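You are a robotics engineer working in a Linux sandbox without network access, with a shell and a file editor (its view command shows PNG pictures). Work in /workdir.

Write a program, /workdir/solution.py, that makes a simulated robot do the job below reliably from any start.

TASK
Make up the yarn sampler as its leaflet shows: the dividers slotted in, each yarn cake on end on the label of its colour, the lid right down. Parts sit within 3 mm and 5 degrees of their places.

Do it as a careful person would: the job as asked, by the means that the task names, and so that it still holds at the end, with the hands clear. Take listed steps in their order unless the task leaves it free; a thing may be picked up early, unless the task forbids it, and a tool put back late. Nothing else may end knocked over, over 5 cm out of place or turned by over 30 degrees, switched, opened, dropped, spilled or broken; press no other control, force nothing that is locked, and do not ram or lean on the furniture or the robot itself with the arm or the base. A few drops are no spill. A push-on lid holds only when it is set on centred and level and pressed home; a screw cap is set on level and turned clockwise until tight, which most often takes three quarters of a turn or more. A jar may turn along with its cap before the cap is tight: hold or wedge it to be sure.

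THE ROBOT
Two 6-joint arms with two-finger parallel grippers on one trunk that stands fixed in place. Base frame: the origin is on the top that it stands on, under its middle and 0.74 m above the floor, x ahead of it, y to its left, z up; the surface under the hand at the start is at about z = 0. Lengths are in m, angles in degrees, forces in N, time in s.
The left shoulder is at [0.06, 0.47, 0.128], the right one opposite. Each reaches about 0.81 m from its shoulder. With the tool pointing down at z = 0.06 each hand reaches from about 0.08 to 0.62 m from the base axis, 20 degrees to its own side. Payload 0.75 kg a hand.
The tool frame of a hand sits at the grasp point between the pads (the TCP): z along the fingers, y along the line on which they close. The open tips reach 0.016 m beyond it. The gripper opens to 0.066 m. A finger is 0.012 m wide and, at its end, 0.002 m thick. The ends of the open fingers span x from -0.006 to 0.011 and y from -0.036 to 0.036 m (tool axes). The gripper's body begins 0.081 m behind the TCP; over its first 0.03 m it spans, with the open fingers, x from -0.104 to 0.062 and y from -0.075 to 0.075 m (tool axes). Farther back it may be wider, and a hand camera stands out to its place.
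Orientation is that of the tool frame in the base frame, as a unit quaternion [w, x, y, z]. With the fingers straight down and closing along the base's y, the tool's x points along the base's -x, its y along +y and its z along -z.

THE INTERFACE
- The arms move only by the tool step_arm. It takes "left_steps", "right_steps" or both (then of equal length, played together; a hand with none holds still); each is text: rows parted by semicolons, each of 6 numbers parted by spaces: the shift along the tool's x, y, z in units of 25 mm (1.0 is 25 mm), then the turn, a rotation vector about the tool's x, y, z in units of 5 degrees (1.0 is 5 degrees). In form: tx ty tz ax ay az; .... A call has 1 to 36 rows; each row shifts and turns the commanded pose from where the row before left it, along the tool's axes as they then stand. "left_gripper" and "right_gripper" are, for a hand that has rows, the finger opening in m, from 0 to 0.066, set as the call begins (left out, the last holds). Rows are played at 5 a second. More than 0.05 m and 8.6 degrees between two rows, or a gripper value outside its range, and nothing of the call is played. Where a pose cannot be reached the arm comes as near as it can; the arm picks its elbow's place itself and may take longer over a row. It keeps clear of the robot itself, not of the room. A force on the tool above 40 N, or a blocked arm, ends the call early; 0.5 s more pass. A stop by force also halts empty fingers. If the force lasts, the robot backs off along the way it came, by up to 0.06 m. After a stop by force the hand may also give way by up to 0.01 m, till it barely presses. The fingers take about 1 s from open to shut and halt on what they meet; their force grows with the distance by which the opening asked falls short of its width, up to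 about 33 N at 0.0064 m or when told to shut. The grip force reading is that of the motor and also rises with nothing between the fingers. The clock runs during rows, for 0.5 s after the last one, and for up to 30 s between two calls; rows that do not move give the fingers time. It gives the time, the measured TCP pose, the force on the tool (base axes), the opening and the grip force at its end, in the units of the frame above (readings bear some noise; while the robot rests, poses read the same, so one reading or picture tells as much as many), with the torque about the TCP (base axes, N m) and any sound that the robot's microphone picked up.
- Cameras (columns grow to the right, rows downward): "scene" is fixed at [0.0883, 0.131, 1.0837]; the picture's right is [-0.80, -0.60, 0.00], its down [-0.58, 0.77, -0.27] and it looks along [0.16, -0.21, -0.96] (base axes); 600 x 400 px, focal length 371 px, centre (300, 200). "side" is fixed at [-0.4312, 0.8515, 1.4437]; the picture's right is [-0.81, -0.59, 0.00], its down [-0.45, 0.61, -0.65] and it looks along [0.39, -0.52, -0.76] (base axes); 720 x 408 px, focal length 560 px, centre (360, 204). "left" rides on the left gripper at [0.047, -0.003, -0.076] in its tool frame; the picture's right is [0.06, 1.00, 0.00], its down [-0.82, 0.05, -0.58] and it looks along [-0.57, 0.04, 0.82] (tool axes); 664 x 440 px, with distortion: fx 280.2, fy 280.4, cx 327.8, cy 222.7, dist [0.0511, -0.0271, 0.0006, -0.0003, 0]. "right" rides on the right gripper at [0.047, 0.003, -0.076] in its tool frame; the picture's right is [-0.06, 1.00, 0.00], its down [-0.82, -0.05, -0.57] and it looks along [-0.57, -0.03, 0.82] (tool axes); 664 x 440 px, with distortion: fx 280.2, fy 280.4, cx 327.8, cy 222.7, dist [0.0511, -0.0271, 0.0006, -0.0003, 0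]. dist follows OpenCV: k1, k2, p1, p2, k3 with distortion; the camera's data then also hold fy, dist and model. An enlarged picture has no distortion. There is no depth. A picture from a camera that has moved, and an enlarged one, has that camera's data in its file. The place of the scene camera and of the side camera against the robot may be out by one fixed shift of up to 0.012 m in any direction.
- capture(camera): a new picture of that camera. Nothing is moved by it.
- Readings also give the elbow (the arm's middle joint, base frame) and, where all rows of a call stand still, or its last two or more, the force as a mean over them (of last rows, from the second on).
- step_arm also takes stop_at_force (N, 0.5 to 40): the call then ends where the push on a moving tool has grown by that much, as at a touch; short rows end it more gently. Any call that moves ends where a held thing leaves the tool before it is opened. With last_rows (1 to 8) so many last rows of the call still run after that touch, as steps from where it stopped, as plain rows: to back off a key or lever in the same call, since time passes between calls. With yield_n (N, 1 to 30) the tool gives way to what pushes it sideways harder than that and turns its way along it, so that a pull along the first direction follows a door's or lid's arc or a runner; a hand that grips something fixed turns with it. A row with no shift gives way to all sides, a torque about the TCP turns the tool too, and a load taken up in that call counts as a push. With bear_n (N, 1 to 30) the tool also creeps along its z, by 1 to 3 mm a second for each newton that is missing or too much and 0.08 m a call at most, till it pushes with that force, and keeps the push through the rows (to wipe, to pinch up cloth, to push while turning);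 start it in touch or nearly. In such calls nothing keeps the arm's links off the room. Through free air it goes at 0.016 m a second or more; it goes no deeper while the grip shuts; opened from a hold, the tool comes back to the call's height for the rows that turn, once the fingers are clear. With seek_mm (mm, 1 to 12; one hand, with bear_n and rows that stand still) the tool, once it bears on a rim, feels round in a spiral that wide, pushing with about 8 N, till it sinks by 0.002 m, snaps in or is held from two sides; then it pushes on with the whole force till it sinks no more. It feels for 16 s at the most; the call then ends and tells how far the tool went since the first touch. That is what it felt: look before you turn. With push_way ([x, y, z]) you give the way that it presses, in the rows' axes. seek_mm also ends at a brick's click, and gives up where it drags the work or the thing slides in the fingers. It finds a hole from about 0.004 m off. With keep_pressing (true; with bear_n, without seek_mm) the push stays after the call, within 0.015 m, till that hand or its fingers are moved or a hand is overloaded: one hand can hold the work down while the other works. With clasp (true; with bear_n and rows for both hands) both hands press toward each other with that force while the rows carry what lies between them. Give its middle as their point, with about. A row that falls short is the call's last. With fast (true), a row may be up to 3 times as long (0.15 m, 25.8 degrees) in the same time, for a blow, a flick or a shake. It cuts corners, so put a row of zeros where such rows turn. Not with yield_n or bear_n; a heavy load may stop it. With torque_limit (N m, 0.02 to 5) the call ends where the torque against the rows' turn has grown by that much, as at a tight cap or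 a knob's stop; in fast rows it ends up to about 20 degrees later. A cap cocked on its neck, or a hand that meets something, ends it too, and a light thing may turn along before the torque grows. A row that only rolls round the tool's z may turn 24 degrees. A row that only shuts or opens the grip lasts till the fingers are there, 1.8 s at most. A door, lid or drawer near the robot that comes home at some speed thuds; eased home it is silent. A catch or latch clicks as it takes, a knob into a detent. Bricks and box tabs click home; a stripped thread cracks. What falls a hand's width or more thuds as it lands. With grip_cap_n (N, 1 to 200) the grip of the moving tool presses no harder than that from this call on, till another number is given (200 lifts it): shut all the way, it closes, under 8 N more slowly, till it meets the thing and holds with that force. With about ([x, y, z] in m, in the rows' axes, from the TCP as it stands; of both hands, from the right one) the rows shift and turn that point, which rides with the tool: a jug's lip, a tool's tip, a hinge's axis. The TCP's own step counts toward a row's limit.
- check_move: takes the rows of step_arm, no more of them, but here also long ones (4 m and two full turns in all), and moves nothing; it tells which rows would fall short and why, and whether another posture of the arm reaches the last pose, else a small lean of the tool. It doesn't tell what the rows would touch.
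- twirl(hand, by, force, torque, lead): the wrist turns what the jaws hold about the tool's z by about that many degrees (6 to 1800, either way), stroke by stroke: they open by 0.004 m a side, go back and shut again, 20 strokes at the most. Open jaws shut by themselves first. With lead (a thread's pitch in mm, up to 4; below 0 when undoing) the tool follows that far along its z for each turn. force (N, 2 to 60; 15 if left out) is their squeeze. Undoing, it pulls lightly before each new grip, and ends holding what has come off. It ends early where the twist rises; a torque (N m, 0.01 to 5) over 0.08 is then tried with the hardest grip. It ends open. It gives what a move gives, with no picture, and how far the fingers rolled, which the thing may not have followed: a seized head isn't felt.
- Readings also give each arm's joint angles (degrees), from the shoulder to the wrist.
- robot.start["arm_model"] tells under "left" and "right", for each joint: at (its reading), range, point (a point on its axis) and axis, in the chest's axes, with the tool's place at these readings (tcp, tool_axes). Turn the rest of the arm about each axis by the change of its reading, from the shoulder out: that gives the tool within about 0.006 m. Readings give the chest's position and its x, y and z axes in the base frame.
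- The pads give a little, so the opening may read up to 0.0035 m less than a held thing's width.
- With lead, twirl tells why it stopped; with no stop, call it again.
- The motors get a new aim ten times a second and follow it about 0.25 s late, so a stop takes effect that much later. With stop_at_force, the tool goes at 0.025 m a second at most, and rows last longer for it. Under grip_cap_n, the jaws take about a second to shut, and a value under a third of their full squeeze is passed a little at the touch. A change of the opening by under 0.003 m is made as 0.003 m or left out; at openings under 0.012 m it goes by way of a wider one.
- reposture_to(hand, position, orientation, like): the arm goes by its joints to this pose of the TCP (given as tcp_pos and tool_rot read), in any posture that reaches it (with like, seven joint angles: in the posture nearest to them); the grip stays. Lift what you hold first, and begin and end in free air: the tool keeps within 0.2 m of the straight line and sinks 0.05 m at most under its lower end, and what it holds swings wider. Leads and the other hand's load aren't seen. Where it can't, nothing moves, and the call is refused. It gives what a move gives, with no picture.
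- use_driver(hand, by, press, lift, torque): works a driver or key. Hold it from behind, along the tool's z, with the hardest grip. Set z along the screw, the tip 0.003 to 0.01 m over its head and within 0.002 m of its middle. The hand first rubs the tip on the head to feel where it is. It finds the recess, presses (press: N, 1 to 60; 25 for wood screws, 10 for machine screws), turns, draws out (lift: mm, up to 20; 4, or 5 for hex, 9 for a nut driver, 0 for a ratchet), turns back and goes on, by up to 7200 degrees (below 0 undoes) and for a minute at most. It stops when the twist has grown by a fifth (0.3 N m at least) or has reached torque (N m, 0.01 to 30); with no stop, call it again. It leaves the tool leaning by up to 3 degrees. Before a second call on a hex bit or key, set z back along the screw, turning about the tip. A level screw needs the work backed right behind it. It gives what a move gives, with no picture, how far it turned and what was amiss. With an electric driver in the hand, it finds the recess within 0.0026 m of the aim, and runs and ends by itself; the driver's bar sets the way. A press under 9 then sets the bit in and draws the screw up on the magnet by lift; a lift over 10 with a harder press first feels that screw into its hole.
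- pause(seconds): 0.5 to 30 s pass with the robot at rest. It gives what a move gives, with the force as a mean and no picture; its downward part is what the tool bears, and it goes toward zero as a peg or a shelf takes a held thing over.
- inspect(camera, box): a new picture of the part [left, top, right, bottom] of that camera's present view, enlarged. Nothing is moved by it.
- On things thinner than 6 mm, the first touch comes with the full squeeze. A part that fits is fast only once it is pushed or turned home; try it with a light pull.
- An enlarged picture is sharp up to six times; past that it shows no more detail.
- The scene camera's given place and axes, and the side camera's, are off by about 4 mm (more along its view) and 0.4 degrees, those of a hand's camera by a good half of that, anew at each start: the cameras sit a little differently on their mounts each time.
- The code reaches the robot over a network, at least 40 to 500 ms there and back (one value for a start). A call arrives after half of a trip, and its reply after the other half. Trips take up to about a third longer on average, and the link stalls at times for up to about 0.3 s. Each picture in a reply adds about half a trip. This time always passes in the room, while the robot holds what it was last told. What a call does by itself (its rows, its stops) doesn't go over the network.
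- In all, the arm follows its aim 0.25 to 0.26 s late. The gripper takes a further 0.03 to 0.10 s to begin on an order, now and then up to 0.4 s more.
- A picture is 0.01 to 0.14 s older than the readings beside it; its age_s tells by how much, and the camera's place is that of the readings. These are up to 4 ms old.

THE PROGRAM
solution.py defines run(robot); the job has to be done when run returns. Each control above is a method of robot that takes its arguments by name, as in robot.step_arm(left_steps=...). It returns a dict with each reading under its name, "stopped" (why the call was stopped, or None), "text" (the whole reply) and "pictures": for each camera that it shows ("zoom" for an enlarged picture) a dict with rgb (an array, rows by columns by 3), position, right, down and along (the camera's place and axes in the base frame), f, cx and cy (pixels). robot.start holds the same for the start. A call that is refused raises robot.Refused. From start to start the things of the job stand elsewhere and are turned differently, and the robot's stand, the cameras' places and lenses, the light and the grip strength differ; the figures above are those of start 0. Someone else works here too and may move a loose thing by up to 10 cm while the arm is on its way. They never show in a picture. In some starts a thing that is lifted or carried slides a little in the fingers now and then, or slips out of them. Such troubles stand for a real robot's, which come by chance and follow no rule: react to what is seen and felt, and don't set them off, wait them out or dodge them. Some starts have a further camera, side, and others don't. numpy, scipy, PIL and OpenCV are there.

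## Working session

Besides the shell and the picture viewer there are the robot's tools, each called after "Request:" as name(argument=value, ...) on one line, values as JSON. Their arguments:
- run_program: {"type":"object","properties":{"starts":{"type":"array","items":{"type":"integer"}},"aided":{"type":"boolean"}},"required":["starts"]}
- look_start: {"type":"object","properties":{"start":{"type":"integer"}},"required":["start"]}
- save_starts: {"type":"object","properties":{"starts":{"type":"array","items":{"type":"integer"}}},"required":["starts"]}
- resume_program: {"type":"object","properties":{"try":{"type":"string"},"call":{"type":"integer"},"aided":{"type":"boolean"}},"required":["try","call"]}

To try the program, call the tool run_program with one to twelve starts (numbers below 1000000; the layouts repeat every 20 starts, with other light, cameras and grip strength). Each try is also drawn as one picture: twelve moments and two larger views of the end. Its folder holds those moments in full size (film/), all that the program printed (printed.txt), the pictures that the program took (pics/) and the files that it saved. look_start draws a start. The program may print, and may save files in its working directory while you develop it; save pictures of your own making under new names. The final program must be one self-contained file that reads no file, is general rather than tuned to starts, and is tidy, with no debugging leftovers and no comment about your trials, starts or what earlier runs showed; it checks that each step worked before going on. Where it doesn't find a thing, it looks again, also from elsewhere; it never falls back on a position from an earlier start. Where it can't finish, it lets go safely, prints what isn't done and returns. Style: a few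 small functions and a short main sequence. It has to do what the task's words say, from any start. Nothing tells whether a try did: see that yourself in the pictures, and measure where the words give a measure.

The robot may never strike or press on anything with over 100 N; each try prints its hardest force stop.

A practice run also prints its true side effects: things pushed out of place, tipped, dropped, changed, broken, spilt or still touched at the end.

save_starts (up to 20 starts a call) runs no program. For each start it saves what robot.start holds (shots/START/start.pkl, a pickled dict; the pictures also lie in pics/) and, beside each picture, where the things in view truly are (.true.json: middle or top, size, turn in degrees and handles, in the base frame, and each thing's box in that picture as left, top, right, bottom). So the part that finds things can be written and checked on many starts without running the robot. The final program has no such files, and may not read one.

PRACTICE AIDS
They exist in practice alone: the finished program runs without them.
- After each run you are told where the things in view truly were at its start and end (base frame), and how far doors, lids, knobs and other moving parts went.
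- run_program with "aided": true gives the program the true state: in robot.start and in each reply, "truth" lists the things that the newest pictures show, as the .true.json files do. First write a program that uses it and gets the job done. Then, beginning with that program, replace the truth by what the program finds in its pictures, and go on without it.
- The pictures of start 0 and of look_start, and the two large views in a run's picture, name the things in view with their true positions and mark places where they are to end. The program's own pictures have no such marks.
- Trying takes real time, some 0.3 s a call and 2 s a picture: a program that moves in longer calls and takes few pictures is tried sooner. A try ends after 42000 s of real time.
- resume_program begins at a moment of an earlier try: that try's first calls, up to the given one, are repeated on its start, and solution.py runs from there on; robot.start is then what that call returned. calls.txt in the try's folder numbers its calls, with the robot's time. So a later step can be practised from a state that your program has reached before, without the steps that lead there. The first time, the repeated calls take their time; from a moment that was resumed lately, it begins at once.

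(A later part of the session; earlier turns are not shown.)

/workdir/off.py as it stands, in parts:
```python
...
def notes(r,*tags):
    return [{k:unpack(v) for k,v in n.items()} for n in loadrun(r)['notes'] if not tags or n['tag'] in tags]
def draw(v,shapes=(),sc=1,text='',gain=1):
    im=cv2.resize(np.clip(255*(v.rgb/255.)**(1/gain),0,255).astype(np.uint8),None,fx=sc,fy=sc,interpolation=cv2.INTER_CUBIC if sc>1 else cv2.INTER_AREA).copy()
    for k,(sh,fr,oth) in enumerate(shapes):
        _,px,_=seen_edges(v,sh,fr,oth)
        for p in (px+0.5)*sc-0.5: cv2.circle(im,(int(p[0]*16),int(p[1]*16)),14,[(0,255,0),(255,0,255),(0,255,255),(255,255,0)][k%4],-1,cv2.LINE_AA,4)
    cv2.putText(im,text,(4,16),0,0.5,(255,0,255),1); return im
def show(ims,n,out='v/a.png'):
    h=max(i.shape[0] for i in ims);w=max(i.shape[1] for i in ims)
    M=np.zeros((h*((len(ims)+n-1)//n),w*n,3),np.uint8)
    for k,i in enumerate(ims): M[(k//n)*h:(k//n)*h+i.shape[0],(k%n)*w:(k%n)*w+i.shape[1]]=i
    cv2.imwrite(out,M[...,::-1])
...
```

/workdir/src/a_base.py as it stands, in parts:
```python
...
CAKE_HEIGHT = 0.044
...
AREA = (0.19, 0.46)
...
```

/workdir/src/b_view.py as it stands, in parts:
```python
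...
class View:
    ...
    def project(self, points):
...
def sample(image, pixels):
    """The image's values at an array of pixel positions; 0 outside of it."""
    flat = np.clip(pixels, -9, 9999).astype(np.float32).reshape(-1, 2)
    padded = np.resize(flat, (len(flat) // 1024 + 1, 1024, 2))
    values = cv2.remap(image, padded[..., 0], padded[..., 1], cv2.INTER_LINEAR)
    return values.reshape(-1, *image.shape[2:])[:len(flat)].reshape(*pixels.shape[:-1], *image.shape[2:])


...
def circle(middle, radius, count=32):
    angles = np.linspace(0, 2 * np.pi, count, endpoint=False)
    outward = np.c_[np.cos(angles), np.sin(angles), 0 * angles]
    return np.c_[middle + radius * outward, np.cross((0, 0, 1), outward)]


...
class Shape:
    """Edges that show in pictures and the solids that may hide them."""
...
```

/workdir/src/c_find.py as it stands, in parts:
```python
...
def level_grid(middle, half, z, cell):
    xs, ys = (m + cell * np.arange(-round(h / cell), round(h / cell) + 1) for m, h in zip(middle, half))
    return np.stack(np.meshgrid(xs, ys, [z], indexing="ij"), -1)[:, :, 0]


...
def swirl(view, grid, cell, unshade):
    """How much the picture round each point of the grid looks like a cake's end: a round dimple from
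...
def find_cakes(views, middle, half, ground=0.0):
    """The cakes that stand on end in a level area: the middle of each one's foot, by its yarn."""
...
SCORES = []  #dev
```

Request:
run_program(starts=[3012,3033,3054,3075,3096,3117,3138,3159,3160,3181,3202,3223])

```text
start 3012: the program ran to its end; ended at 1316 s after 662 calls; force stops 0; side effects: none; picture: runs/027_start3012/film.png
truly, at the start (base frame, m): pale divider middle [0.198, 0.068, 0.027], turned -90.0 degrees; dark divider middle [0.475, 0.068, 0.027], turned -90.0 degrees; pale divider middle [0.198, -0.156, 0.027], turned -90.0 degrees; dark divider middle [0.475, -0.156, 0.027], turned -90.0 degrees; sample cake middle [0.333, -0.383, 0.033], turned -90.0 degrees; sample cake middle [0.415, -0.219, 0.033], turned -50.0 degrees; sample cake middle [0.251, -0.301, 0.033], turned -10.0 degrees; sample cake middle [0.415, -0.383, 0.033], turned 30.0 degrees; sample cake middle [0.251, -0.219, 0.033], turned 70.0 degrees; sample cake middle [0.333, -0.219, 0.033], turned 110.0 degrees; sample cake middle [0.415, -0.301, 0.033], turned 150.0 degrees; sample cake middle [0.251, -0.383, 0.033], turned -170.0 degrees; sample cake middle [0.333, -0.301, 0.033], turned -130.0 degrees; sampler lid middle [0.333, 0.32, 0.041], turned 92.0 degrees; finishing basket middle [0.625, 0.725, 0.04], turned -90.0 degrees; yellow baby jumper middle [0.622, 0.741, 0.029], its own corners (two of the hem, then the upper outer ends) [[0.581, 0.812, 0.006], [0.688, 0.63, 0.009], [0.673, 0.77, 0.008], [0.665, 0.769, 0.005]], the middle of its top edge [0.659, 0.798, 0.019], 21% lying open
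truly, at the end (base frame, m): pale divider middle [0.364, -0.043, 0.032], turned -90.0 degrees; dark divider middle [0.334, -0.011, 0.032], turned 0.0 degrees; pale divider middle [0.304, -0.044, 0.032], turned -90.0 degrees; dark divider middle [0.334, -0.075, 0.032], turned -180.0 degrees; sample cake middle [0.394, 0.021, 0.038], turned -66.0 degrees; sample cake middle [0.395, -0.042, 0.038], turned -39.0 degrees; sample cake middle [0.393, -0.107, 0.038], turned -11.0 degrees; sample cake middle [0.333, 0.02, 0.038], turned 56.0 degrees; sample cake middle [0.334, -0.043, 0.038], turned 59.0 degrees; sample cake middle [0.333, -0.107, 0.038], turned 110.0 degrees; sample cake middle [0.274, 0.021, 0.038], turned 166.0 degrees; sample cake middle [0.274, -0.044, 0.038], turned -151.0 degrees; sample cake middle [0.274, -0.108, 0.038], turned -120.0 degrees; sampler lid middle [0.334, -0.044, 0.063], turned 90.0 degrees; yellow baby jumper middle [0.622, 0.741, 0.029], its own corners (two of the hem, then the upper outer ends) [[0.581, 0.812, 0.006], [0.688, 0.63, 0.009], [0.673, 0.77, 0.008], [0.665, 0.769, 0.005]], the middle of its top edge [0.659, 0.798, 0.019], 21% lying open; finishing basket middle [0.625, 0.725, 0.04], turned -90.0 degrees
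The sampler is made up.

start 3033: the program ran to its end; ended at 1216 s after 686 calls; force stops 0; side effects: none; picture: runs/027_start3033/film.png
truly, at the start (base frame, m): pale divider middle [0.198, 0.068, 0.027], turned -90.0 degrees; dark divider middle [0.475, 0.068, 0.027], turned -90.0 degrees; pale divider middle [0.198, -0.156, 0.027], turned -90.0 degrees; dark divider middle [0.475, -0.156, 0.027], turned -90.0 degrees; sample cake middle [0.333, -0.383, 0.033], turned -90.0 degrees; sample cake middle [0.415, -0.219, 0.033], turned -50.0 degrees; sample cake middle [0.251, -0.301, 0.033], turned -10.0 degrees; sample cake middle [0.415, -0.383, 0.033], turned 30.0 degrees; sample cake middle [0.251, -0.219, 0.033], turned 70.0 degrees; sample cake middle [0.333, -0.219, 0.033], turned 110.0 degrees; sample cake middle [0.415, -0.301, 0.033], turned 150.0 degrees; sample cake middle [0.231, -0.376, 0.033], turned 6.0 degrees; sample cake middle [0.333, -0.301, 0.033], turned -130.0 degrees; sampler lid middle [0.335, 0.221, 0.041], turned -90.0 degrees; yellow baby jumper middle [0.622, 0.741, 0.029], its own corners (two of the hem, then the upper outer ends) [[0.58, 0.812, 0.006], [0.688, 0.631, 0.009], [0.673, 0.771, 0.008], [0.665, 0.769, 0.005]], the middle of its top edge [0.659, 0.798, 0.019], 21% lying open; finishing basket middle [0.625, 0.725, 0.04], turned -90.0 degrees
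truly, at the end (base frame, m): pale divider middle [0.364, -0.044, 0.032], turned -90.0 degrees; dark divider middle [0.334, -0.012, 0.032], turned 0.0 degrees; pale divider middle [0.304, -0.044, 0.032], turned -90.0 degrees; dark divider middle [0.334, -0.076, 0.032], turned -180.0 degrees; sample cake middle [0.394, 0.02, 0.038], turned -67.0 degrees; sample cake middle [0.395, -0.043, 0.038], turned -43.0 degrees; sample cake middle [0.393, -0.108, 0.038], turned -10.0 degrees; sample cake middle [0.334, 0.02, 0.038], turned 59.0 degrees; sample cake middle [0.335, -0.044, 0.038], turned 60.0 degrees; sample cake middle [0.333, -0.108, 0.038], turned 85.0 degrees; sample cake middle [0.274, 0.02, 0.038], turned 166.0 degrees; sample cake middle [0.275, -0.044, 0.038], turned 20.0 degrees; sample cake middle [0.274, -0.109, 0.038], turned -120.0 degrees; sampler lid middle [0.334, -0.043, 0.063], turned -90.0 degrees; yellow baby jumper middle [0.622, 0.741, 0.029], its own corners (two of the hem, then the upper outer ends) [[0.58, 0.812, 0.006], [0.688, 0.631, 0.009], [0.673, 0.771, 0.008], [0.665, 0.769, 0.005]], the middle of its top edge [0.659, 0.798, 0.019], 21% lying open; finishing basket middle [0.625, 0.725, 0.04], turned -90.0 degrees
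Setback: the blue cake is not where it should be
The sampler is made up.

start 3054: the program ran to its end; ended at 1129 s after 592 calls; force stops 0; side effects: none; picture: runs/027_start3054/film.png
truly, at the start (base frame, m): pale divider middle [0.198, 0.068, 0.027], turned -90.0 degrees; dark divider middle [0.475, 0.068, 0.027], turned -90.0 degrees; pale divider middle [0.198, -0.156, 0.027], turned -90.0 degrees; dark divider middle [0.475, -0.156, 0.027], turned -90.0 degrees; sample cake middle [0.333, -0.383, 0.033], turned -90.0 degrees; sample cake middle [0.415, -0.219, 0.033], turned -50.0 degrees; sample cake middle [0.251, -0.301, 0.033], turned -10.0 degrees; sample cake middle [0.431, -0.378, 0.033], turned 105.0 degrees; sample cake middle [0.251, -0.219, 0.033], turned 70.0 degrees; sample cake middle [0.333, -0.219, 0.033], turned 110.0 degrees; sample cake middle [0.415, -0.301, 0.033], turned 150.0 degrees; sample cake middle [0.251, -0.383, 0.033], turned -170.0 degrees; sample cake middle [0.333, -0.301, 0.033], turned -130.0 degrees; sampler lid middle [0.394, 0.297, 0.041], turned -176.0 degrees; sampler box middle [0.335, -0.044, 0.028], turned -90.0 degrees; yellow baby jumper middle [0.622, 0.741, 0.029], its own corners (two of the hem, then the upper outer ends) [[0.58, 0.812, 0.006], [0.688, 0.631, 0.009], [0.673, 0.771, 0.008], [0.665, 0.769, 0.005]], the middle of its top edge [0.659, 0.798, 0.019], 21% lying open
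truly, at the end (base frame, m): pale divider middle [0.364, -0.044, 0.032], turned -90.0 degrees; dark divider middle [0.334, -0.011, 0.032], turned 0.0 degrees; pale divider middle [0.304, -0.044, 0.032], turned -90.0 degrees; dark divider middle [0.334, -0.075, 0.032], turned -180.0 degrees; sample cake middle [0.394, 0.021, 0.038], turned -65.0 degrees; sample cake middle [0.395, -0.043, 0.038], turned -42.0 degrees; sample cake middle [0.395, -0.107, 0.038], turned -9.0 degrees; sample cake middle [0.334, 0.021, 0.038], turned 134.0 degrees; sample cake middle [0.334, -0.043, 0.038], turned 60.0 degrees; sample cake middle [0.334, -0.107, 0.038], turned 110.0 degrees; sample cake middle [0.274, 0.021, 0.038], turned 166.0 degrees; sample cake middle [0.273, -0.044, 0.038], turned -151.0 degrees; sample cake middle [0.275, -0.108, 0.038], turned -119.0 degrees; sampler lid middle [0.334, -0.044, 0.063], turned 90.0 degrees; yellow baby jumper middle [0.622, 0.741, 0.029], its own corners (two of the hem, then the upper outer ends) [[0.58, 0.812, 0.006], [0.688, 0.631, 0.009], [0.673, 0.771, 0.008], [0.665, 0.769, 0.005]], the middle of its top edge [0.659, 0.798, 0.019], 21% lying open; finishing basket middle [0.625, 0.725, 0.04], turned -90.0 degrees
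The sampler is made up.

start 3075: the program ran to its end; ended at 1403 s after 827 calls; force stops 0; side effects: none; picture: runs/027_start3075/film.png
truly, at the start (base frame, m): pale divider middle [0.198, 0.068, 0.027], turned -90.0 degrees; dark divider middle [0.475, 0.068, 0.027], turned -90.0 degrees; pale divider middle [0.198, -0.156, 0.027], turned -90.0 degrees; dark divider middle [0.475, -0.156, 0.027], turned -90.0 degrees; sample cake middle [0.333, -0.383, 0.033], turned -90.0 degrees; sample cake middle [0.427, -0.209, 0.033], turned 156.0 degrees; sample cake middle [0.251, -0.301, 0.033], turned -10.0 degrees; sample cake middle [0.415, -0.383, 0.033], turned 30.0 degrees; sample cake middle [0.251, -0.219, 0.033], turned 70.0 degrees; sample cake middle [0.333, -0.219, 0.033], turned 110.0 degrees; sample cake middle [0.415, -0.301, 0.033], turned 150.0 degrees; sample cake middle [0.251, -0.383, 0.033], turned -170.0 degrees; sample cake middle [0.333, -0.301, 0.033], turned -130.0 degrees; sampler lid middle [0.335, 0.221, 0.041], turned -90.0 degrees; finishing basket middle [0.625, 0.725, 0.04], turned -90.0 degrees; yellow baby jumper middle [0.622, 0.741, 0.029], its own corners (two of the hem, then the upper outer ends) [[0.58, 0.812, 0.006], [0.688, 0.631, 0.009], [0.673, 0.771, 0.008], [0.665, 0.769, 0.005]], the middle of its top edge [0.659, 0.798, 0.019], 21% lying open
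truly, at the end (base frame, m): pale divider middle [0.364, -0.044, 0.032], turned -90.0 degrees; dark divider middle [0.334, -0.012, 0.032], turned 0.0 degrees; pale divider middle [0.304, -0.044, 0.032], turned -90.0 degrees; dark divider middle [0.334, -0.076, 0.032], turned -180.0 degrees; sample cake middle [0.394, 0.021, 0.038], turned -63.0 degrees; sample cake middle [0.395, -0.044, 0.038], turned 163.0 degrees; sample cake middle [0.395, -0.108, 0.038], turned -10.0 degrees; sample cake middle [0.334, 0.02, 0.038], turned 59.0 degrees; sample cake middle [0.335, -0.045, 0.038], turned 54.0 degrees; sample cake middle [0.335, -0.108, 0.038], turned 111.0 degrees; sample cake middle [0.273, 0.022, 0.038], turned 167.0 degrees; sample cake middle [0.275, -0.043, 0.038], turned -151.0 degrees; sample cake middle [0.276, -0.108, 0.038], turned -123.0 degrees; sampler lid middle [0.333, -0.043, 0.063], turned -90.0 degrees; yellow baby jumper middle [0.622, 0.741, 0.029], its own corners (two of the hem, then the upper outer ends) [[0.58, 0.812, 0.006], [0.688, 0.631, 0.009], [0.673, 0.771, 0.008], [0.665, 0.769, 0.005]], the middle of its top edge [0.659, 0.798, 0.019], 21% lying open; finishing basket middle [0.625, 0.725, 0.04], turned -90.0 degrees
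The sampler is made up.

start 3096: the program ran to its end; ended at 1068 s after 679 calls; force stops 0; side effects: none; picture: runs/027_start3096/film.png
truly, at the start (base frame, m): pale divider middle [0.198, 0.068, 0.027], turned -90.0 degrees; dark divider middle [0.475, 0.068, 0.027], turned -90.0 degrees; pale divider middle [0.198, -0.156, 0.027], turned -90.0 degrees; dark divider middle [0.475, -0.156, 0.027], turned -90.0 degrees; sample cake middle [0.333, -0.383, 0.033], turned -90.0 degrees; sample cake middle [0.421, -0.196, 0.033], turned -71.0 degrees; sample cake middle [0.251, -0.301, 0.033], turned -10.0 degrees; sample cake middle [0.415, -0.383, 0.033], turned 30.0 degrees; sample cake middle [0.244, -0.212, 0.033], turned 93.0 degrees; sample cake middle [0.333, -0.219, 0.033], turned 110.0 degrees; sample cake middle [0.442, -0.293, 0.033], turned -145.0 degrees; sample cake middle [0.251, -0.383, 0.033], turned -170.0 degrees; sample cake middle [0.333, -0.301, 0.033], turned -130.0 degrees; sampler lid middle [0.345, 0.249, 0.041], turned -85.0 degrees; finishing basket middle [0.625, 0.725, 0.04], turned -90.0 degrees; yellow baby jumper middle [0.622, 0.741, 0.029], its own corners (two of the hem, then the upper outer ends) [[0.581, 0.812, 0.006], [0.688, 0.63, 0.009], [0.673, 0.77, 0.008], [0.665, 0.769, 0.005]], the middle of its top edge [0.659, 0.798, 0.019], 21% lying open
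truly, at the end (base frame, m): pale divider middle [0.364, -0.044, 0.032], turned -90.0 degrees; dark divider middle [0.334, -0.012, 0.032], turned 0.0 degrees; pale divider middle [0.304, -0.044, 0.032], turned -90.0 degrees; dark divider middle [0.334, -0.076, 0.032], turned -180.0 degrees; sample cake middle [0.393, 0.021, 0.038], turned -66.0 degrees; sample cake middle [0.394, -0.043, 0.038], turned -66.0 degrees; sample cake middle [0.393, -0.108, 0.038], turned -11.0 degrees; sample cake middle [0.335, 0.021, 0.038], turned 57.0 degrees; sample cake middle [0.333, -0.044, 0.038], turned 78.0 degrees; sample cake middle [0.334, -0.107, 0.038], turned 109.0 degrees; sample cake middle [0.274, 0.02, 0.038], turned -127.0 degrees; sample cake middle [0.274, -0.044, 0.038], turned -151.0 degrees; sample cake middle [0.273, -0.108, 0.038], turned -120.0 degrees; sampler lid middle [0.335, -0.044, 0.063], turned -90.0 degrees; yellow baby jumper middle [0.622, 0.741, 0.029], its own corners (two of the hem, then the upper outer ends) [[0.581, 0.812, 0.006], [0.688, 0.63, 0.009], [0.673, 0.77, 0.008], [0.665, 0.769, 0.005]], the middle of its top edge [0.659, 0.798, 0.019], 21% lying open; finishing basket middle [0.625, 0.725, 0.04], turned -90.0 degrees
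The sampler is made up.

start 3117: the program ran to its end; ended at 1055 s after 670 calls; force stops 0; side effects: none; picture: runs/027_start3117/film.png
truly, at the start (base frame, m): pale divider middle [0.198, 0.068, 0.027], turned -90.0 degrees; dark divider middle [0.475, 0.068, 0.027], turned -90.0 degrees; pale divider middle [0.198, -0.156, 0.027], turned -90.0 degrees; dark divider middle [0.475, -0.156, 0.027], turned -90.0 degrees; sample cake middle [0.333, -0.383, 0.033], turned -90.0 degrees; sample cake middle [0.415, -0.219, 0.033], turned -50.0 degrees; sample cake middle [0.251, -0.301, 0.033], turned -10.0 degrees; sample cake middle [0.415, -0.383, 0.033], turned 30.0 degrees; sample cake middle [0.251, -0.219, 0.033], turned 70.0 degrees; sample cake middle [0.333, -0.219, 0.033], turned 110.0 degrees; sample cake middle [0.415, -0.301, 0.033], turned 150.0 degrees; sample cake middle [0.251, -0.383, 0.033], turned -170.0 degrees; sample cake middle [0.333, -0.301, 0.033], turned -130.0 degrees; sampler lid middle [0.335, 0.221, 0.041], turned -90.0 degrees; sampler box middle [0.335, -0.044, 0.028], turned -90.0 degrees; sampler board middle [0.34, -0.044, 0.011], turned -90.0 degrees
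truly, at the end (base frame, m): pale divider middle [0.364, -0.044, 0.032], turned -90.0 degrees; dark divider middle [0.334, -0.012, 0.032], turned 0.0 degrees; pale divider middle [0.304, -0.044, 0.032], turned -90.0 degrees; dark divider middle [0.334, -0.076, 0.032], turned 180.0 degrees; sample cake middle [0.395, 0.021, 0.038], turned -62.0 degrees; sample cake middle [0.394, -0.043, 0.038], turned -43.0 degrees; sample cake middle [0.395, -0.107, 0.038], turned -11.0 degrees; sample cake middle [0.334, 0.02, 0.038], turned 57.0 degrees; sample cake middle [0.333, -0.043, 0.038], turned 60.0 degrees; sample cake middle [0.333, -0.107, 0.038], turned 110.0 degrees; sample cake middle [0.274, 0.022, 0.038], turned 166.0 degrees; sample cake middle [0.275, -0.043, 0.038], turned -151.0 degrees; sample cake middle [0.273, -0.108, 0.038], turned -120.0 degrees; sampler lid middle [0.334, -0.044, 0.063], turned -90.0 degrees
The sampler is made up.

start 3138: the program ran to its end; ended at 1088 s after 670 calls; force stops 0; side effects: none; picture: runs/027_start3138/film.png
truly, at the start (base frame, m): pale divider middle [0.198, 0.068, 0.027], turned -90.0 degrees; dark divider middle [0.475, 0.068, 0.027], turned -90.0 degrees; pale divider middle [0.198, -0.156, 0.027], turned -90.0 degrees; dark divider middle [0.475, -0.156, 0.027], turned -90.0 degrees; sample cake middle [0.333, -0.383, 0.033], turned -90.0 degrees; sample cake middle [0.415, -0.219, 0.033], turned -50.0 degrees; sample cake middle [0.251, -0.301, 0.033], turned -10.0 degrees; sample cake middle [0.415, -0.383, 0.033], turned 30.0 degrees; sample cake middle [0.251, -0.219, 0.033], turned 70.0 degrees; sample cake middle [0.333, -0.219, 0.033], turned 110.0 degrees; sample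 cake middle [0.415, -0.301, 0.033], turned 150.0 degrees; sample cake middle [0.251, -0.383, 0.033], turned -170.0 degrees; sample cake middle [0.333, -0.301, 0.033], turned -130.0 degrees; sampler lid middle [0.335, 0.221, 0.041], turned -90.0 degrees; finishing basket middle [0.625, 0.725, 0.04], turned -90.0 degrees; yellow baby jumper middle [0.622, 0.741, 0.029], its own corners (two of the hem, then the upper outer ends) [[0.581, 0.812, 0.006], [0.688, 0.63, 0.009], [0.673, 0.77, 0.008], [0.665, 0.769, 0.005]], the middle of its top edge [0.659, 0.798, 0.019], 21% lying open
truly, at the end (base frame, m): pale divider middle [0.304, -0.045, 0.032], turned -90.0 degrees; dark divider middle [0.334, -0.012, 0.032], turned 0.0 degrees; pale divider middle [0.364, -0.045, 0.032], turned -90.0 degrees; dark divider middle [0.334, -0.076, 0.032], turned -180.0 degrees; sample cake middle [0.395, 0.02, 0.038], turned -68.0 degrees; sample cake middle [0.394, -0.044, 0.038], turned -62.0 degrees; sample cake middle [0.393, -0.109, 0.038], turned -12.0 degrees; sample cake middle [0.334, 0.019, 0.038], turned 56.0 degrees; sample cake middle [0.333, -0.044, 0.038], turned 57.0 degrees; sample cake middle [0.333, -0.109, 0.038], turned 108.0 degrees; sample cake middle [0.275, 0.019, 0.038], turned 167.0 degrees; sample cake middle [0.273, -0.045, 0.038], turned -153.0 degrees; sample cake middle [0.333, -0.301, 0.033], turned -130.0 degrees; sampler lid middle [0.335, 0.221, 0.041], turned -90.0 degrees; finishing basket middle [0.625, 0.725, 0.04], turned -90.0 degrees
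Setback: the orange cake is not where it should be
Setback: the pink cake is not where it should be
Setback: the pink cake is not where it should be
Setback: the pink cake is not where it should be
Setback: the pink cake is not where it should be
Not done: the pink cake, the cream cake, the check of the cakes, the lid

start 3159: the program ran to its end; ended at 1244 s after 679 calls; force stops 0; side effects: none; picture: runs/027_start3159/film.png
truly, at the start (base frame, m): pale divider middle [0.198, 0.068, 0.027], turned -90.0 degrees; dark divider middle [0.475, 0.068, 0.027], turned -90.0 degrees; pale divider middle [0.198, -0.156, 0.027], turned -90.0 degrees; dark divider middle [0.475, -0.156, 0.027], turned -90.0 degrees; sample cake middle [0.333, -0.383, 0.033], turned -90.0 degrees; sample cake middle [0.415, -0.219, 0.033], turned -50.0 degrees; sample cake middle [0.251, -0.301, 0.033], turned -10.0 degrees; sample cake middle [0.415, -0.383, 0.033], turned 30.0 degrees; sample cake middle [0.251, -0.219, 0.033], turned 70.0 degrees; sample cake middle [0.333, -0.219, 0.033], turned 110.0 degrees; sample cake middle [0.415, -0.301, 0.033], turned 150.0 degrees; sample cake middle [0.251, -0.383, 0.033], turned -170.0 degrees; sample cake middle [0.333, -0.301, 0.033], turned -130.0 degrees; sampler lid middle [0.335, 0.221, 0.041], turned -90.0 degrees; finishing basket middle [0.625, 0.725, 0.04], turned -90.0 degrees; yellow baby jumper middle [0.622, 0.741, 0.029], its own corners (two of the hem, then the upper outer ends) [[0.581, 0.812, 0.006], [0.688, 0.63, 0.009], [0.673, 0.77, 0.008], [0.665, 0.769, 0.005]], the middle of its top edge [0.659, 0.798, 0.019], 21% lying open
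truly, at the end (base frame, m): pale divider middle [0.364, -0.043, 0.032], turned -90.0 degrees; dark divider middle [0.334, -0.011, 0.032], turned 0.0 degrees; pale divider middle [0.304, -0.043, 0.032], turned -90.0 degrees; dark divider middle [0.334, -0.076, 0.032], turned 180.0 degrees; sample cake middle [0.394, 0.02, 0.038], turned -79.0 degrees; sample cake middle [0.395, -0.043, 0.038], turned -42.0 degrees; sample cake middle [0.394, -0.107, 0.038], turned -9.0 degrees; sample cake middle [0.334, 0.021, 0.038], turned 58.0 degrees; sample cake middle [0.334, -0.043, 0.038], turned 59.0 degrees; sample cake middle [0.334, -0.108, 0.038], turned 110.0 degrees; sample cake middle [0.274, 0.021, 0.038], turned 167.0 degrees; sample cake middle [0.275, -0.043, 0.038], turned -151.0 degrees; sample cake middle [0.275, -0.108, 0.038], turned -119.0 degrees; sampler lid middle [0.334, -0.043, 0.063], turned -90.0 degrees; yellow baby jumper middle [0.622, 0.741, 0.029], its own corners (two of the hem, then the upper outer ends) [[0.581, 0.812, 0.006], [0.688, 0.63, 0.009], [0.673, 0.77, 0.008], [0.665, 0.769, 0.005]], the middle of its top edge [0.659, 0.798, 0.019], 21% lying open; finishing basket middle [0.625, 0.725, 0.04], turned -90.0 degrees
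Setback: the red cake is not where it should be
The sampler is made up.

start 3160: the program ran to its end; ended at 1108 s after 655 calls; force stops 0; side effects: none; picture: runs/027_start3160/film.png
truly, at the start (base frame, m): pale divider middle [0.198, 0.068, 0.027], turned -90.0 degrees; dark divider middle [0.475, 0.068, 0.027], turned -90.0 degrees; pale divider middle [0.198, -0.156, 0.027], turned -90.0 degrees; dark divider middle [0.475, -0.156, 0.027], turned -90.0 degrees; sample cake middle [0.333, -0.383, 0.033], turned -90.0 degrees; sample cake middle [0.415, -0.219, 0.033], turned -50.0 degrees; sample cake middle [0.251, -0.301, 0.033], turned -10.0 degrees; sample cake middle [0.415, -0.383, 0.033], turned 30.0 degrees; sample cake middle [0.258, -0.202, 0.033], turned 85.0 degrees; sample cake middle [0.333, -0.219, 0.033], turned 110.0 degrees; sample cake middle [0.415, -0.301, 0.033], turned 150.0 degrees; sample cake middle [0.251, -0.383, 0.033], turned -170.0 degrees; sample cake middle [0.333, -0.301, 0.033], turned -130.0 degrees; sampler lid middle [0.332, 0.303, 0.041], turned -173.0 degrees; sampler box middle [0.335, -0.044, 0.028], turned -90.0 degrees; sampler board middle [0.34, -0.044, 0.011], turned -90.0 degrees
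truly, at the end (base frame, m): pale divider middle [0.364, -0.045, 0.032], turned -90.0 degrees; dark divider middle [0.334, -0.012, 0.032], turned 0.0 degrees; pale divider middle [0.304, -0.044, 0.032], turned -90.0 degrees; dark divider middle [0.334, -0.076, 0.032], turned 180.0 degrees; sample cake middle [0.393, 0.021, 0.038], turned -67.0 degrees; sample cake middle [0.395, -0.045, 0.038], turned -44.0 degrees; sample cake middle [0.393, -0.108, 0.038], turned -1.0 degrees; sample cake middle [0.333, 0.019, 0.038], turned 57.0 degrees; sample cake middle [0.333, -0.045, 0.038], turned 73.0 degrees; sample cake middle [0.334, -0.108, 0.038], turned 108.0 degrees; sample cake middle [0.274, 0.02, 0.038], turned 166.0 degrees; sample cake middle [0.273, -0.044, 0.038], turned -152.0 degrees; sample cake middle [0.274, -0.109, 0.038], turned -121.0 degrees; sampler lid middle [0.334, -0.045, 0.063], turned 90.0 degrees; finishing basket middle [0.625, 0.725, 0.04], turned -90.0 degrees
Setback: the yellow cake is not where it should be
The sampler is made up.

start 3181: the program ran to its end; ended at 1103 s after 666 calls; force stops 0; side effects: none; picture: runs/027_start3181/film.png
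truly, at the start (base frame, m): pale divider middle [0.198, 0.068, 0.027], turned -90.0 degrees; dark divider middle [0.475, 0.068, 0.027], turned -90.0 degrees; pale divider middle [0.198, -0.156, 0.027], turned -90.0 degrees; dark divider middle [0.475, -0.156, 0.027], turned -90.0 degrees; sample cake middle [0.333, -0.383, 0.033], turned -90.0 degrees; sample cake middle [0.415, -0.219, 0.033], turned -50.0 degrees; sample cake middle [0.251, -0.301, 0.033], turned -10.0 degrees; sample cake middle [0.415, -0.383, 0.033], turned 30.0 degrees; sample cake middle [0.251, -0.219, 0.033], turned 70.0 degrees; sample cake middle [0.333, -0.219, 0.033], turned 110.0 degrees; sample cake middle [0.415, -0.301, 0.033], turned 150.0 degrees; sample cake middle [0.251, -0.383, 0.033], turned -170.0 degrees; sample cake middle [0.333, -0.301, 0.033], turned -130.0 degrees; sampler lid middle [0.335, 0.25, 0.041], turned -172.0 degrees; sampler box middle [0.335, -0.044, 0.028], turned -90.0 degrees; yellow baby jumper middle [0.622, 0.741, 0.029], its own corners (two of the hem, then the upper outer ends) [[0.58, 0.812, 0.006], [0.688, 0.631, 0.009], [0.673, 0.771, 0.008], [0.665, 0.769, 0.005]], the middle of its top edge [0.659, 0.798, 0.019], 21% lying open
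truly, at the end (base frame, m): pale divider middle [0.304, -0.045, 0.032], turned -90.0 degrees; dark divider middle [0.334, -0.012, 0.032], turned 0.0 degrees; pale divider middle [0.364, -0.045, 0.032], turned -90.0 degrees; dark divider middle [0.334, -0.076, 0.032], turned -180.0 degrees; sample cake middle [0.394, 0.02, 0.038], turned -66.0 degrees; sample cake middle [0.394, -0.044, 0.038], turned -43.0 degrees; sample cake middle [0.394, -0.108, 0.038], turned -11.0 degrees; sample cake middle [0.333, 0.02, 0.038], turned 54.0 degrees; sample cake middle [0.333, -0.044, 0.038], turned 72.0 degrees; sample cake middle [0.334, -0.108, 0.038], turned 109.0 degrees; sample cake middle [0.274, 0.021, 0.038], turned 166.0 degrees; sample cake middle [0.274, -0.045, 0.038], turned -152.0 degrees; sample cake middle [0.273, -0.108, 0.038], turned -121.0 degrees; sampler lid middle [0.334, -0.044, 0.063], turned 90.0 degrees; yellow baby jumper middle [0.622, 0.741, 0.029], its own corners (two of the hem, then the upper outer ends) [[0.58, 0.812, 0.006], [0.688, 0.631, 0.009], [0.673, 0.771, 0.008], [0.665, 0.769, 0.005]], the middle of its top edge [0.659, 0.798, 0.019], 21% lying open; finishing basket middle [0.625, 0.725, 0.04], turned -90.0 degrees
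Setback: the teal cake is not where it should be
The sampler is made up.

start 3202: the program ran to its end; ended at 948 s after 584 calls; force stops 0; side effects: none; picture: runs/027_start3202/film.png
truly, at the start (base frame, m): pale divider middle [0.198, 0.068, 0.027], turned -90.0 degrees; dark divider middle [0.475, 0.068, 0.027], turned -90.0 degrees; pale divider middle [0.198, -0.156, 0.027], turned -90.0 degrees; dark divider middle [0.475, -0.156, 0.027], turned -90.0 degrees; sample cake middle [0.333, -0.383, 0.033], turned -90.0 degrees; sample cake middle [0.415, -0.219, 0.033], turned -50.0 degrees; sample cake middle [0.251, -0.301, 0.033], turned -10.0 degrees; sample cake middle [0.415, -0.383, 0.033], turned 30.0 degrees; sample cake middle [0.251, -0.219, 0.033], turned 70.0 degrees; sample cake middle [0.333, -0.219, 0.033], turned 110.0 degrees; sample cake middle [0.425, -0.302, 0.033], turned -76.0 degrees; sample cake middle [0.251, -0.383, 0.033], turned -170.0 degrees; sample cake middle [0.333, -0.301, 0.033], turned -130.0 degrees; sampler lid middle [0.306, 0.305, 0.041], turned -156.0 degrees; sampler box middle [0.335, -0.044, 0.028], turned -90.0 degrees; sampler board middle [0.34, -0.044, 0.011], turned -90.0 degrees
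truly, at the end (base frame, m): pale divider middle [0.364, -0.044, 0.032], turned -90.0 degrees; dark divider middle [0.334, -0.011, 0.032], turned 0.0 degrees; pale divider middle [0.304, -0.044, 0.032], turned -90.0 degrees; dark divider middle [0.334, -0.075, 0.032], turned -180.0 degrees; sample cake middle [0.394, 0.021, 0.038], turned -66.0 degrees; sample cake middle [0.394, -0.043, 0.038], turned -42.0 degrees; sample cake middle [0.394, -0.108, 0.038], turned -11.0 degrees; sample cake middle [0.333, 0.02, 0.038], turned 57.0 degrees; sample cake middle [0.334, -0.044, 0.038], turned 57.0 degrees; sample cake middle [0.334, -0.108, 0.038], turned 109.0 degrees; sample cake middle [0.273, 0.021, 0.038], turned -59.0 degrees; sample cake middle [0.273, -0.044, 0.038], turned -151.0 degrees; sample cake middle [0.274, -0.107, 0.038], turned -120.0 degrees; sampler lid middle [0.334, -0.044, 0.063], turned 90.0 degrees; finishing basket middle [0.625, 0.725, 0.04], turned -90.0 degrees; yellow baby jumper middle [0.622, 0.741, 0.029], its own corners (two of the hem, then the upper outer ends) [[0.58, 0.812, 0.006], [0.688, 0.631, 0.009], [0.673, 0.771, 0.008], [0.665, 0.769, 0.005]], the middle of its top edge [0.659, 0.798, 0.019], 21% lying open
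The sampler is made up.

start 3223: the program ran to its end; ended at 1136 s after 616 calls; force stops 0; side effects: none; picture: runs/027_start3223/film.png
truly, at the start (base frame, m): pale divider middle [0.198, 0.068, 0.027], turned -90.0 degrees; dark divider middle [0.475, 0.068, 0.027], turned -90.0 degrees; pale divider middle [0.198, -0.156, 0.027], turned -90.0 degrees; dark divider middle [0.475, -0.156, 0.027], turned -90.0 degrees; sample cake middle [0.333, -0.383, 0.033], turned -90.0 degrees; sample cake middle [0.415, -0.219, 0.033], turned -50.0 degrees; sample cake middle [0.251, -0.301, 0.033], turned -10.0 degrees; sample cake middle [0.415, -0.383, 0.033], turned 30.0 degrees; sample cake middle [0.251, -0.219, 0.033], turned 70.0 degrees; sample cake middle [0.333, -0.219, 0.033], turned 110.0 degrees; sample cake middle [0.415, -0.301, 0.033], turned 150.0 degrees; sample cake middle [0.251, -0.383, 0.033], turned -170.0 degrees; sample cake middle [0.333, -0.301, 0.033], turned -130.0 degrees; sampler lid middle [0.281, 0.294, 0.041], turned -15.0 degrees; finishing basket middle [0.625, 0.725, 0.04], turned -90.0 degrees; yellow baby jumper middle [0.622, 0.741, 0.029], its own corners (two of the hem, then the upper outer ends) [[0.581, 0.812, 0.006], [0.688, 0.63, 0.009], [0.673, 0.77, 0.008], [0.665, 0.769, 0.005]], the middle of its top edge [0.659, 0.798, 0.019], 21% lying open
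truly, at the end (base frame, m): pale divider middle [0.364, -0.044, 0.032], turned -90.0 degrees; dark divider middle [0.334, -0.011, 0.032], turned 0.0 degrees; pale divider middle [0.304, -0.044, 0.032], turned -90.0 degrees; dark divider middle [0.334, -0.075, 0.032], turned -180.0 degrees; sample cake middle [0.394, 0.021, 0.038], turned -65.0 degrees; sample cake middle [0.395, -0.043, 0.038], turned -43.0 degrees; sample cake middle [0.394, -0.108, 0.038], turned -10.0 degrees; sample cake middle [0.334, 0.021, 0.038], turned 57.0 degrees; sample cake middle [0.333, -0.043, 0.038], turned 59.0 degrees; sample cake middle [0.334, -0.107, 0.038], turned 110.0 degrees; sample cake middle [0.273, 0.021, 0.038], turned 167.0 degrees; sample cake middle [0.273, -0.045, 0.038], turned -152.0 degrees; sample cake middle [0.274, -0.107, 0.038], turned -121.0 degrees; sampler lid middle [0.334, -0.043, 0.063], turned -90.0 degrees; yellow baby jumper middle [0.622, 0.741, 0.029], its own corners (two of the hem, then the upper outer ends) [[0.581, 0.812, 0.006], [0.688, 0.63, 0.009], [0.673, 0.77, 0.008], [0.665, 0.769, 0.005]], the middle of its top edge [0.659, 0.798, 0.019], 21% lying open; finishing basket middle [0.625, 0.725, 0.04], turned -90.0 degrees
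The sampler is made up.
```

```bash
cd /workdir && sed -n '/== the pink/,$p' runs/027_start3138/log.txt | cut -c1-140; cat > t59.py <<'E'
from off import *
N=[n for n in notes('027_start3138','cake') if n['yarn']=='pink']
ims=[]
for n in N[:6]:
    v=n['view']; SCORES[:]=[]
    r=find_cakes([v],n['foot'],(0.015,0.015),n['foot'][2])
    top=n['foot']+(0,0,CAKE_HEIGHT-0.0012)
    grid=level_grid(n['foot'],(0.035,0.035),top[2],0.0004); sc=swirl(v,grid,0.0004,False)
    tint=np.median(sample(v.tint,v.project(circle(top,0.013)[:,:3])),0)
    print(n['seen'],SCORES,'max',sc.max(),tint, np.median(sample(v.image,v.project(circle(top,0.013)[:,:3])),0))
    ims.append(draw(v,[(Shape([circle(top,0.013)]),np.eye(4),())],text=str(n['seen'])))
show(ims,2)
E
python t59.py
```

```text
== the pink cake 592
CHECKPOINT 12 call 592
    survey box 0.84 [-0.01  0.06 -0.    0.    0.    0.01]
  scene pink [ -23.4 -338.6   -5.1]
  plan right 4 26
    cake pink [ -83.4 -338.6    0. ] [2.4 0.8 0. ]
  gripped the pink cake right 0.0486 11.6
    cake pink [ -81.  -337.8    0. ] [ 1.2 -0.8  0. ]
    first share 0.68
    locate right 0.68 [ 0.12 -0.09  0.03 -0.03 -0.01 -0.09]
    cake pink [-58.65  -0.44  60.53] [0.4 0.4 0. ]
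    first share 0.54
    locate right 0.57 [-0.26  0.6  -0.19  0.02 -0.02  0.02]
    cake pink [-60.64  -0.26   6.43] [-0.4  0.4  0. ]
  down [-1.04  0.14  1.33]
    first share 0.54
    locate right 0.54 [-0.28  0.25  0.14  0.03 -0.01  0.  ]
    cake pink [-59.68   0.08   7.12] [-0.4 -0.4  0. ]
  down [-0.08 -0.32  2.02]
    survey box 0.82 [-0.29 -0.18 -0.    0.    0.    0.02]
  scene pink [120.   63.2   0. ]
  plan left 4 -42
    first share 0.29
    locate left 0.44 [ 0.28  1.25 -1.21  0.16  0.09  0.08]
    cake pink [60.  63.2  5.1] None
Setback: the pink cake is not where it should be
    survey box 0.83 [ 0.01 -0.03 -0.    0.    0.    0.  ]
  scene pink [120.4  63.2   0. ]
  plan left 4 -42
    first share 0.32
    locate left 0.52 [ 0.31  1.25 -1.2   0.16  0.11  0.05]
    cake pink [60.4 63.2  5.1] None
Setback: the pink cake is not where it should be
    survey box 0.83 [-0.01 -0.02 -0.    0.    0.    0.02]
  scene pink [120.4  63.    0. ]
  plan left 4 -42
    first share 0.27
    locate left 0.51 [ 0.35  1.27 -1.12  0.16  0.1   0.03]
    cake pink [60.4 63.   5.1] None
Setback: the pink cake is not where it should be
    survey box 0.82 [ 0.01  0.02 -0.    0.    0.   -0.01]
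  scene pink [120.4  63.4   0. ]
  plan left 4 -42
    first share 0.21
    locate left 0.42 [ 0.15  1.28 -1.06  0.17  0.1   0.05]
    cake pink [60.4 63.4  5.1] None
Setback: the pink cake is not where it should be
Not done: the pink cake, the cream cake, the check of the cakes, the lid
[-0.08 -0.34  0.  ] [(np.float32(0.59332514), 'pink', array([-0.08, -0.34,  0.  ]))] max 0.59332514 [0.68 0.11] [100.29  49.83  57.04]
[-0.08 -0.34  0.  ] [(np.float32(0.6344857), 'pink', array([-0.08, -0.34,  0.  ]))] max 0.6344857 [0.69 0.08] [96.87 48.83 55.22]
[-0.06 -0.    0.06] [(np.float32(0.5396022), 'pink', array([-0.06, -0.  ,  0.06]))] max 0.5396022 [0.63 0.12] [86.69 44.29 51.05]
[-0.06  0.    0.01] [(np.float32(0.5471444), 'pink', array([-0.06,  0.  ,  0.01]))] max 0.5471444 [0.67 0.07] [87.04 44.59 50.95]
[-0.06 -0.    0.01] [(np.float32(0.5485721), 'pink', array([-0.06, -0.  ,  0.01]))] max 0.5485721 [0.66 0.07] [87.01 43.91 50.92]
None [(np.float32(0.6536991), 'red', array([0.06, 0.06, 0.01]))] max 0.6536991 [1.34 0.16] [78.81 18.14 20.28]
```

View /workdir/v/a.png

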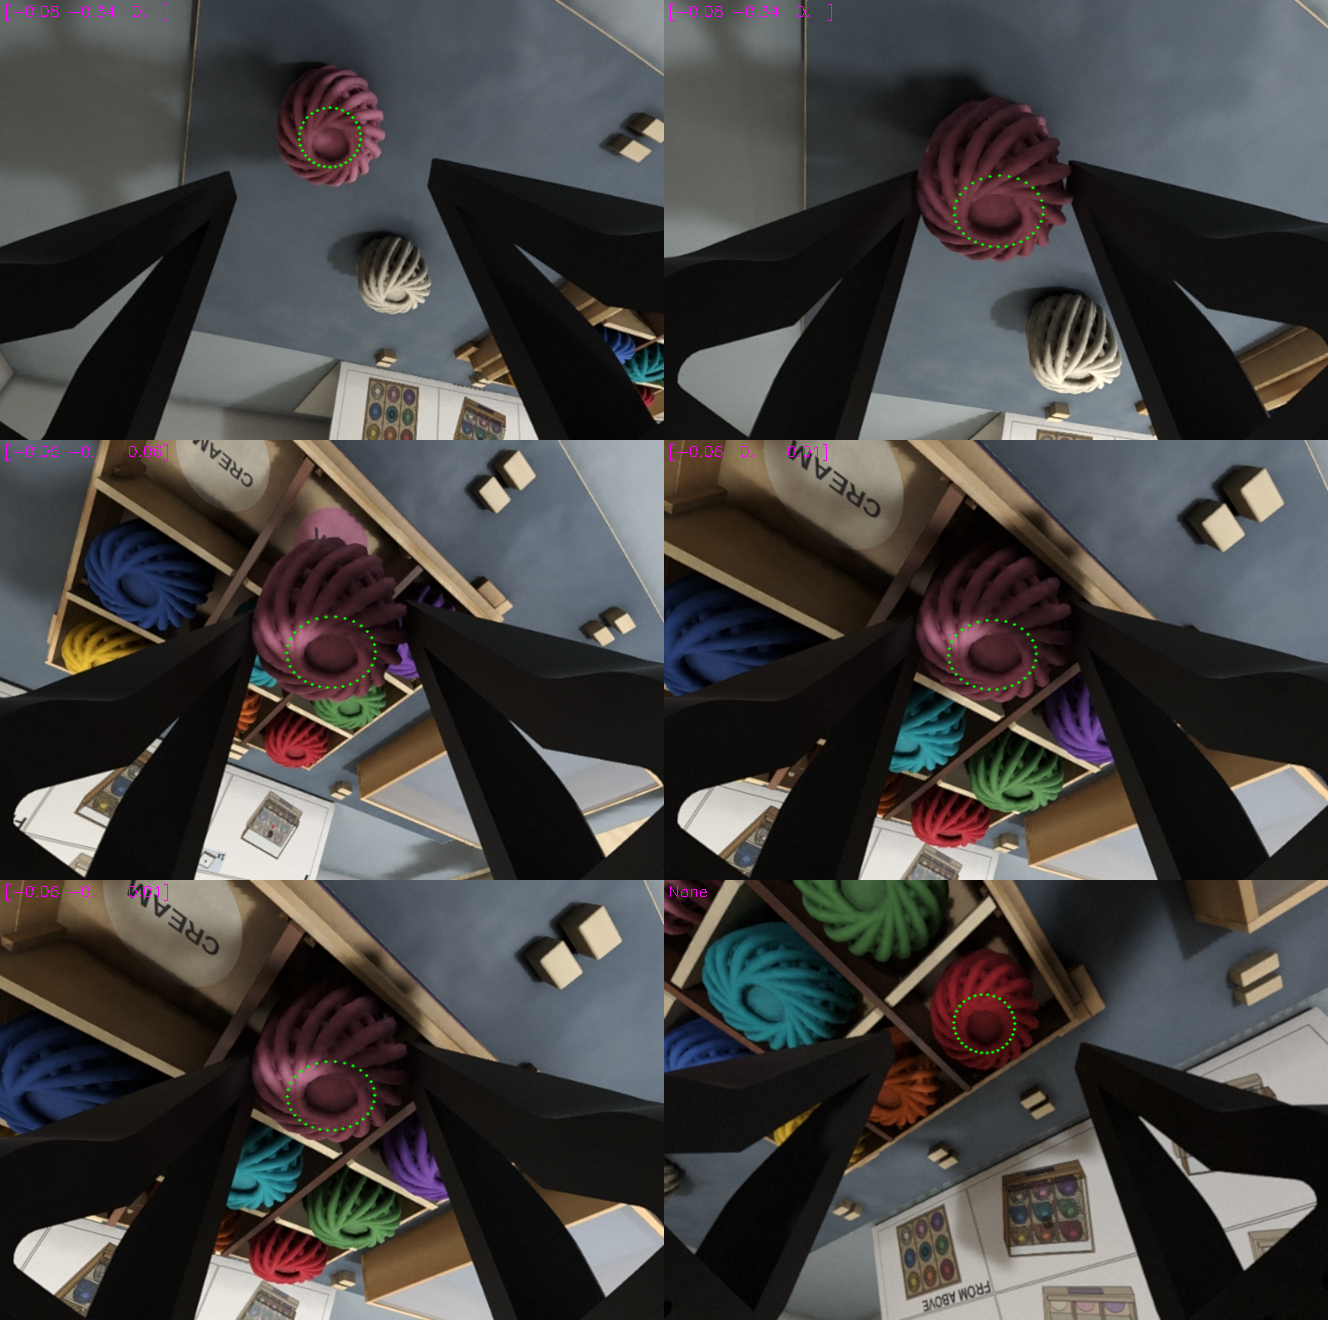

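```bash
cd /workdir && cat > t60.py <<'E'
from off import *
N=notes('027_start3138','survey')
for n in (N[0],N[-1]):
  print('--')
  for v in n['views']:
    find_cakes([v],(0,0),AREA)
    for s,y,f in sorted(SCORES,key=lambda e:tuple(e[2].round(2))):
        px=v.project(circle(f+(0,0,0.043),0.013)[:,:3])
        if y in('red','pink'): print('%.2f'%s,y,f*1e3,np.median(sample(v.tint,px),0),np.median(sample(v.image,px),0))
show([draw(v) for v in N[-1]['views']],2)
E
python t60.py; cat t44.py | head -40
```

```text
--
0.52 pink [ -83. -340.    0.] [0.51 0.19] [158.73  94.03 111.11]
0.51 red [  -1. -340.    0.] [1.37 0.14] [121.04  27.53  31.34]
0.56 pink [ -83. -339.    0.] [0.52 0.14] [157.42  92.01 109.08]
0.51 red [  -1. -339.    0.] [1.35 0.08] [121.93  28.62  32.27]
--
0.57 pink [-61.  -2.   0.] [0.49 0.1 ] [189.11 118.32 136.73]
0.61 red [62. 63.  0.] [1.35 0.09] [144.59  36.15  41.98]
0.59 pink [-60.  -2.   0.] [0.46 0.17] [187.64 117.33 135.45]
0.56 pink [-61.  -1.   0.] [0.46 0.11] [189.58 118.66 137.24]
0.53 red [63. 63.  0.] [1.32 0.1 ] [145.39  36.34  42.2 ]
0.50 pink [-60.  -2.   0.] [0.46 0.15] [183.94 114.08 132.69]
0.53 red [63. 63.  0.] [1.31 0.13] [146.06  36.98  42.37]
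from off import *
import pickle
D=[];SC=[];miss=[]
for d in sorted(glob.glob('runs/022*'))+sorted(glob.glob('runs/021*'))[:6]:
    for n in notes(d[5:],'cake')[::2]:
        if n['seen'] is None: continue
        f=n['foot']; s=find_cakes([n['view']],f,(0.015,0.015),n['seen'][2]).get(n['yarn'])
        if s is None: miss.append((d,n['yarn'],f)); continue
        D.append((s-n['seen'])[:2]*1e3); SC.append(max(x[0] for x in SCORES))
D=np.array(D);print(len(D),miss,'diff',D.mean(0),D.std(0),np.abs(D).max(0),'score',np.percentile(SC,[0,1,5,50]))
D=[];miss=[];lo=[]
for r,views,c in pickle.load(open('bench_cakes.pkl','rb')):
    if r.startswith('020'): continue
    c2=standing_cakes(unpack(views))
    miss+=[(r,y) for y in YARNS if y not in c2]
    D+=[(c2[y]-c[y])[:2]*1e3 for y in c if y in c2]
D=np.array(D);print(len(D),miss,'diff',D.mean(0),D.std(0),np.abs(D).max(0))
for r in('022_start527','022_start611'):
    for n in [n for n in notes(r,'survey') if len(n['views'])==4][:2]:
        print(r,{k:((v-seat_of(k))[:2]*1e3).round(1).tolist() for k,v in standing_cakes(n['views']).items()})
```

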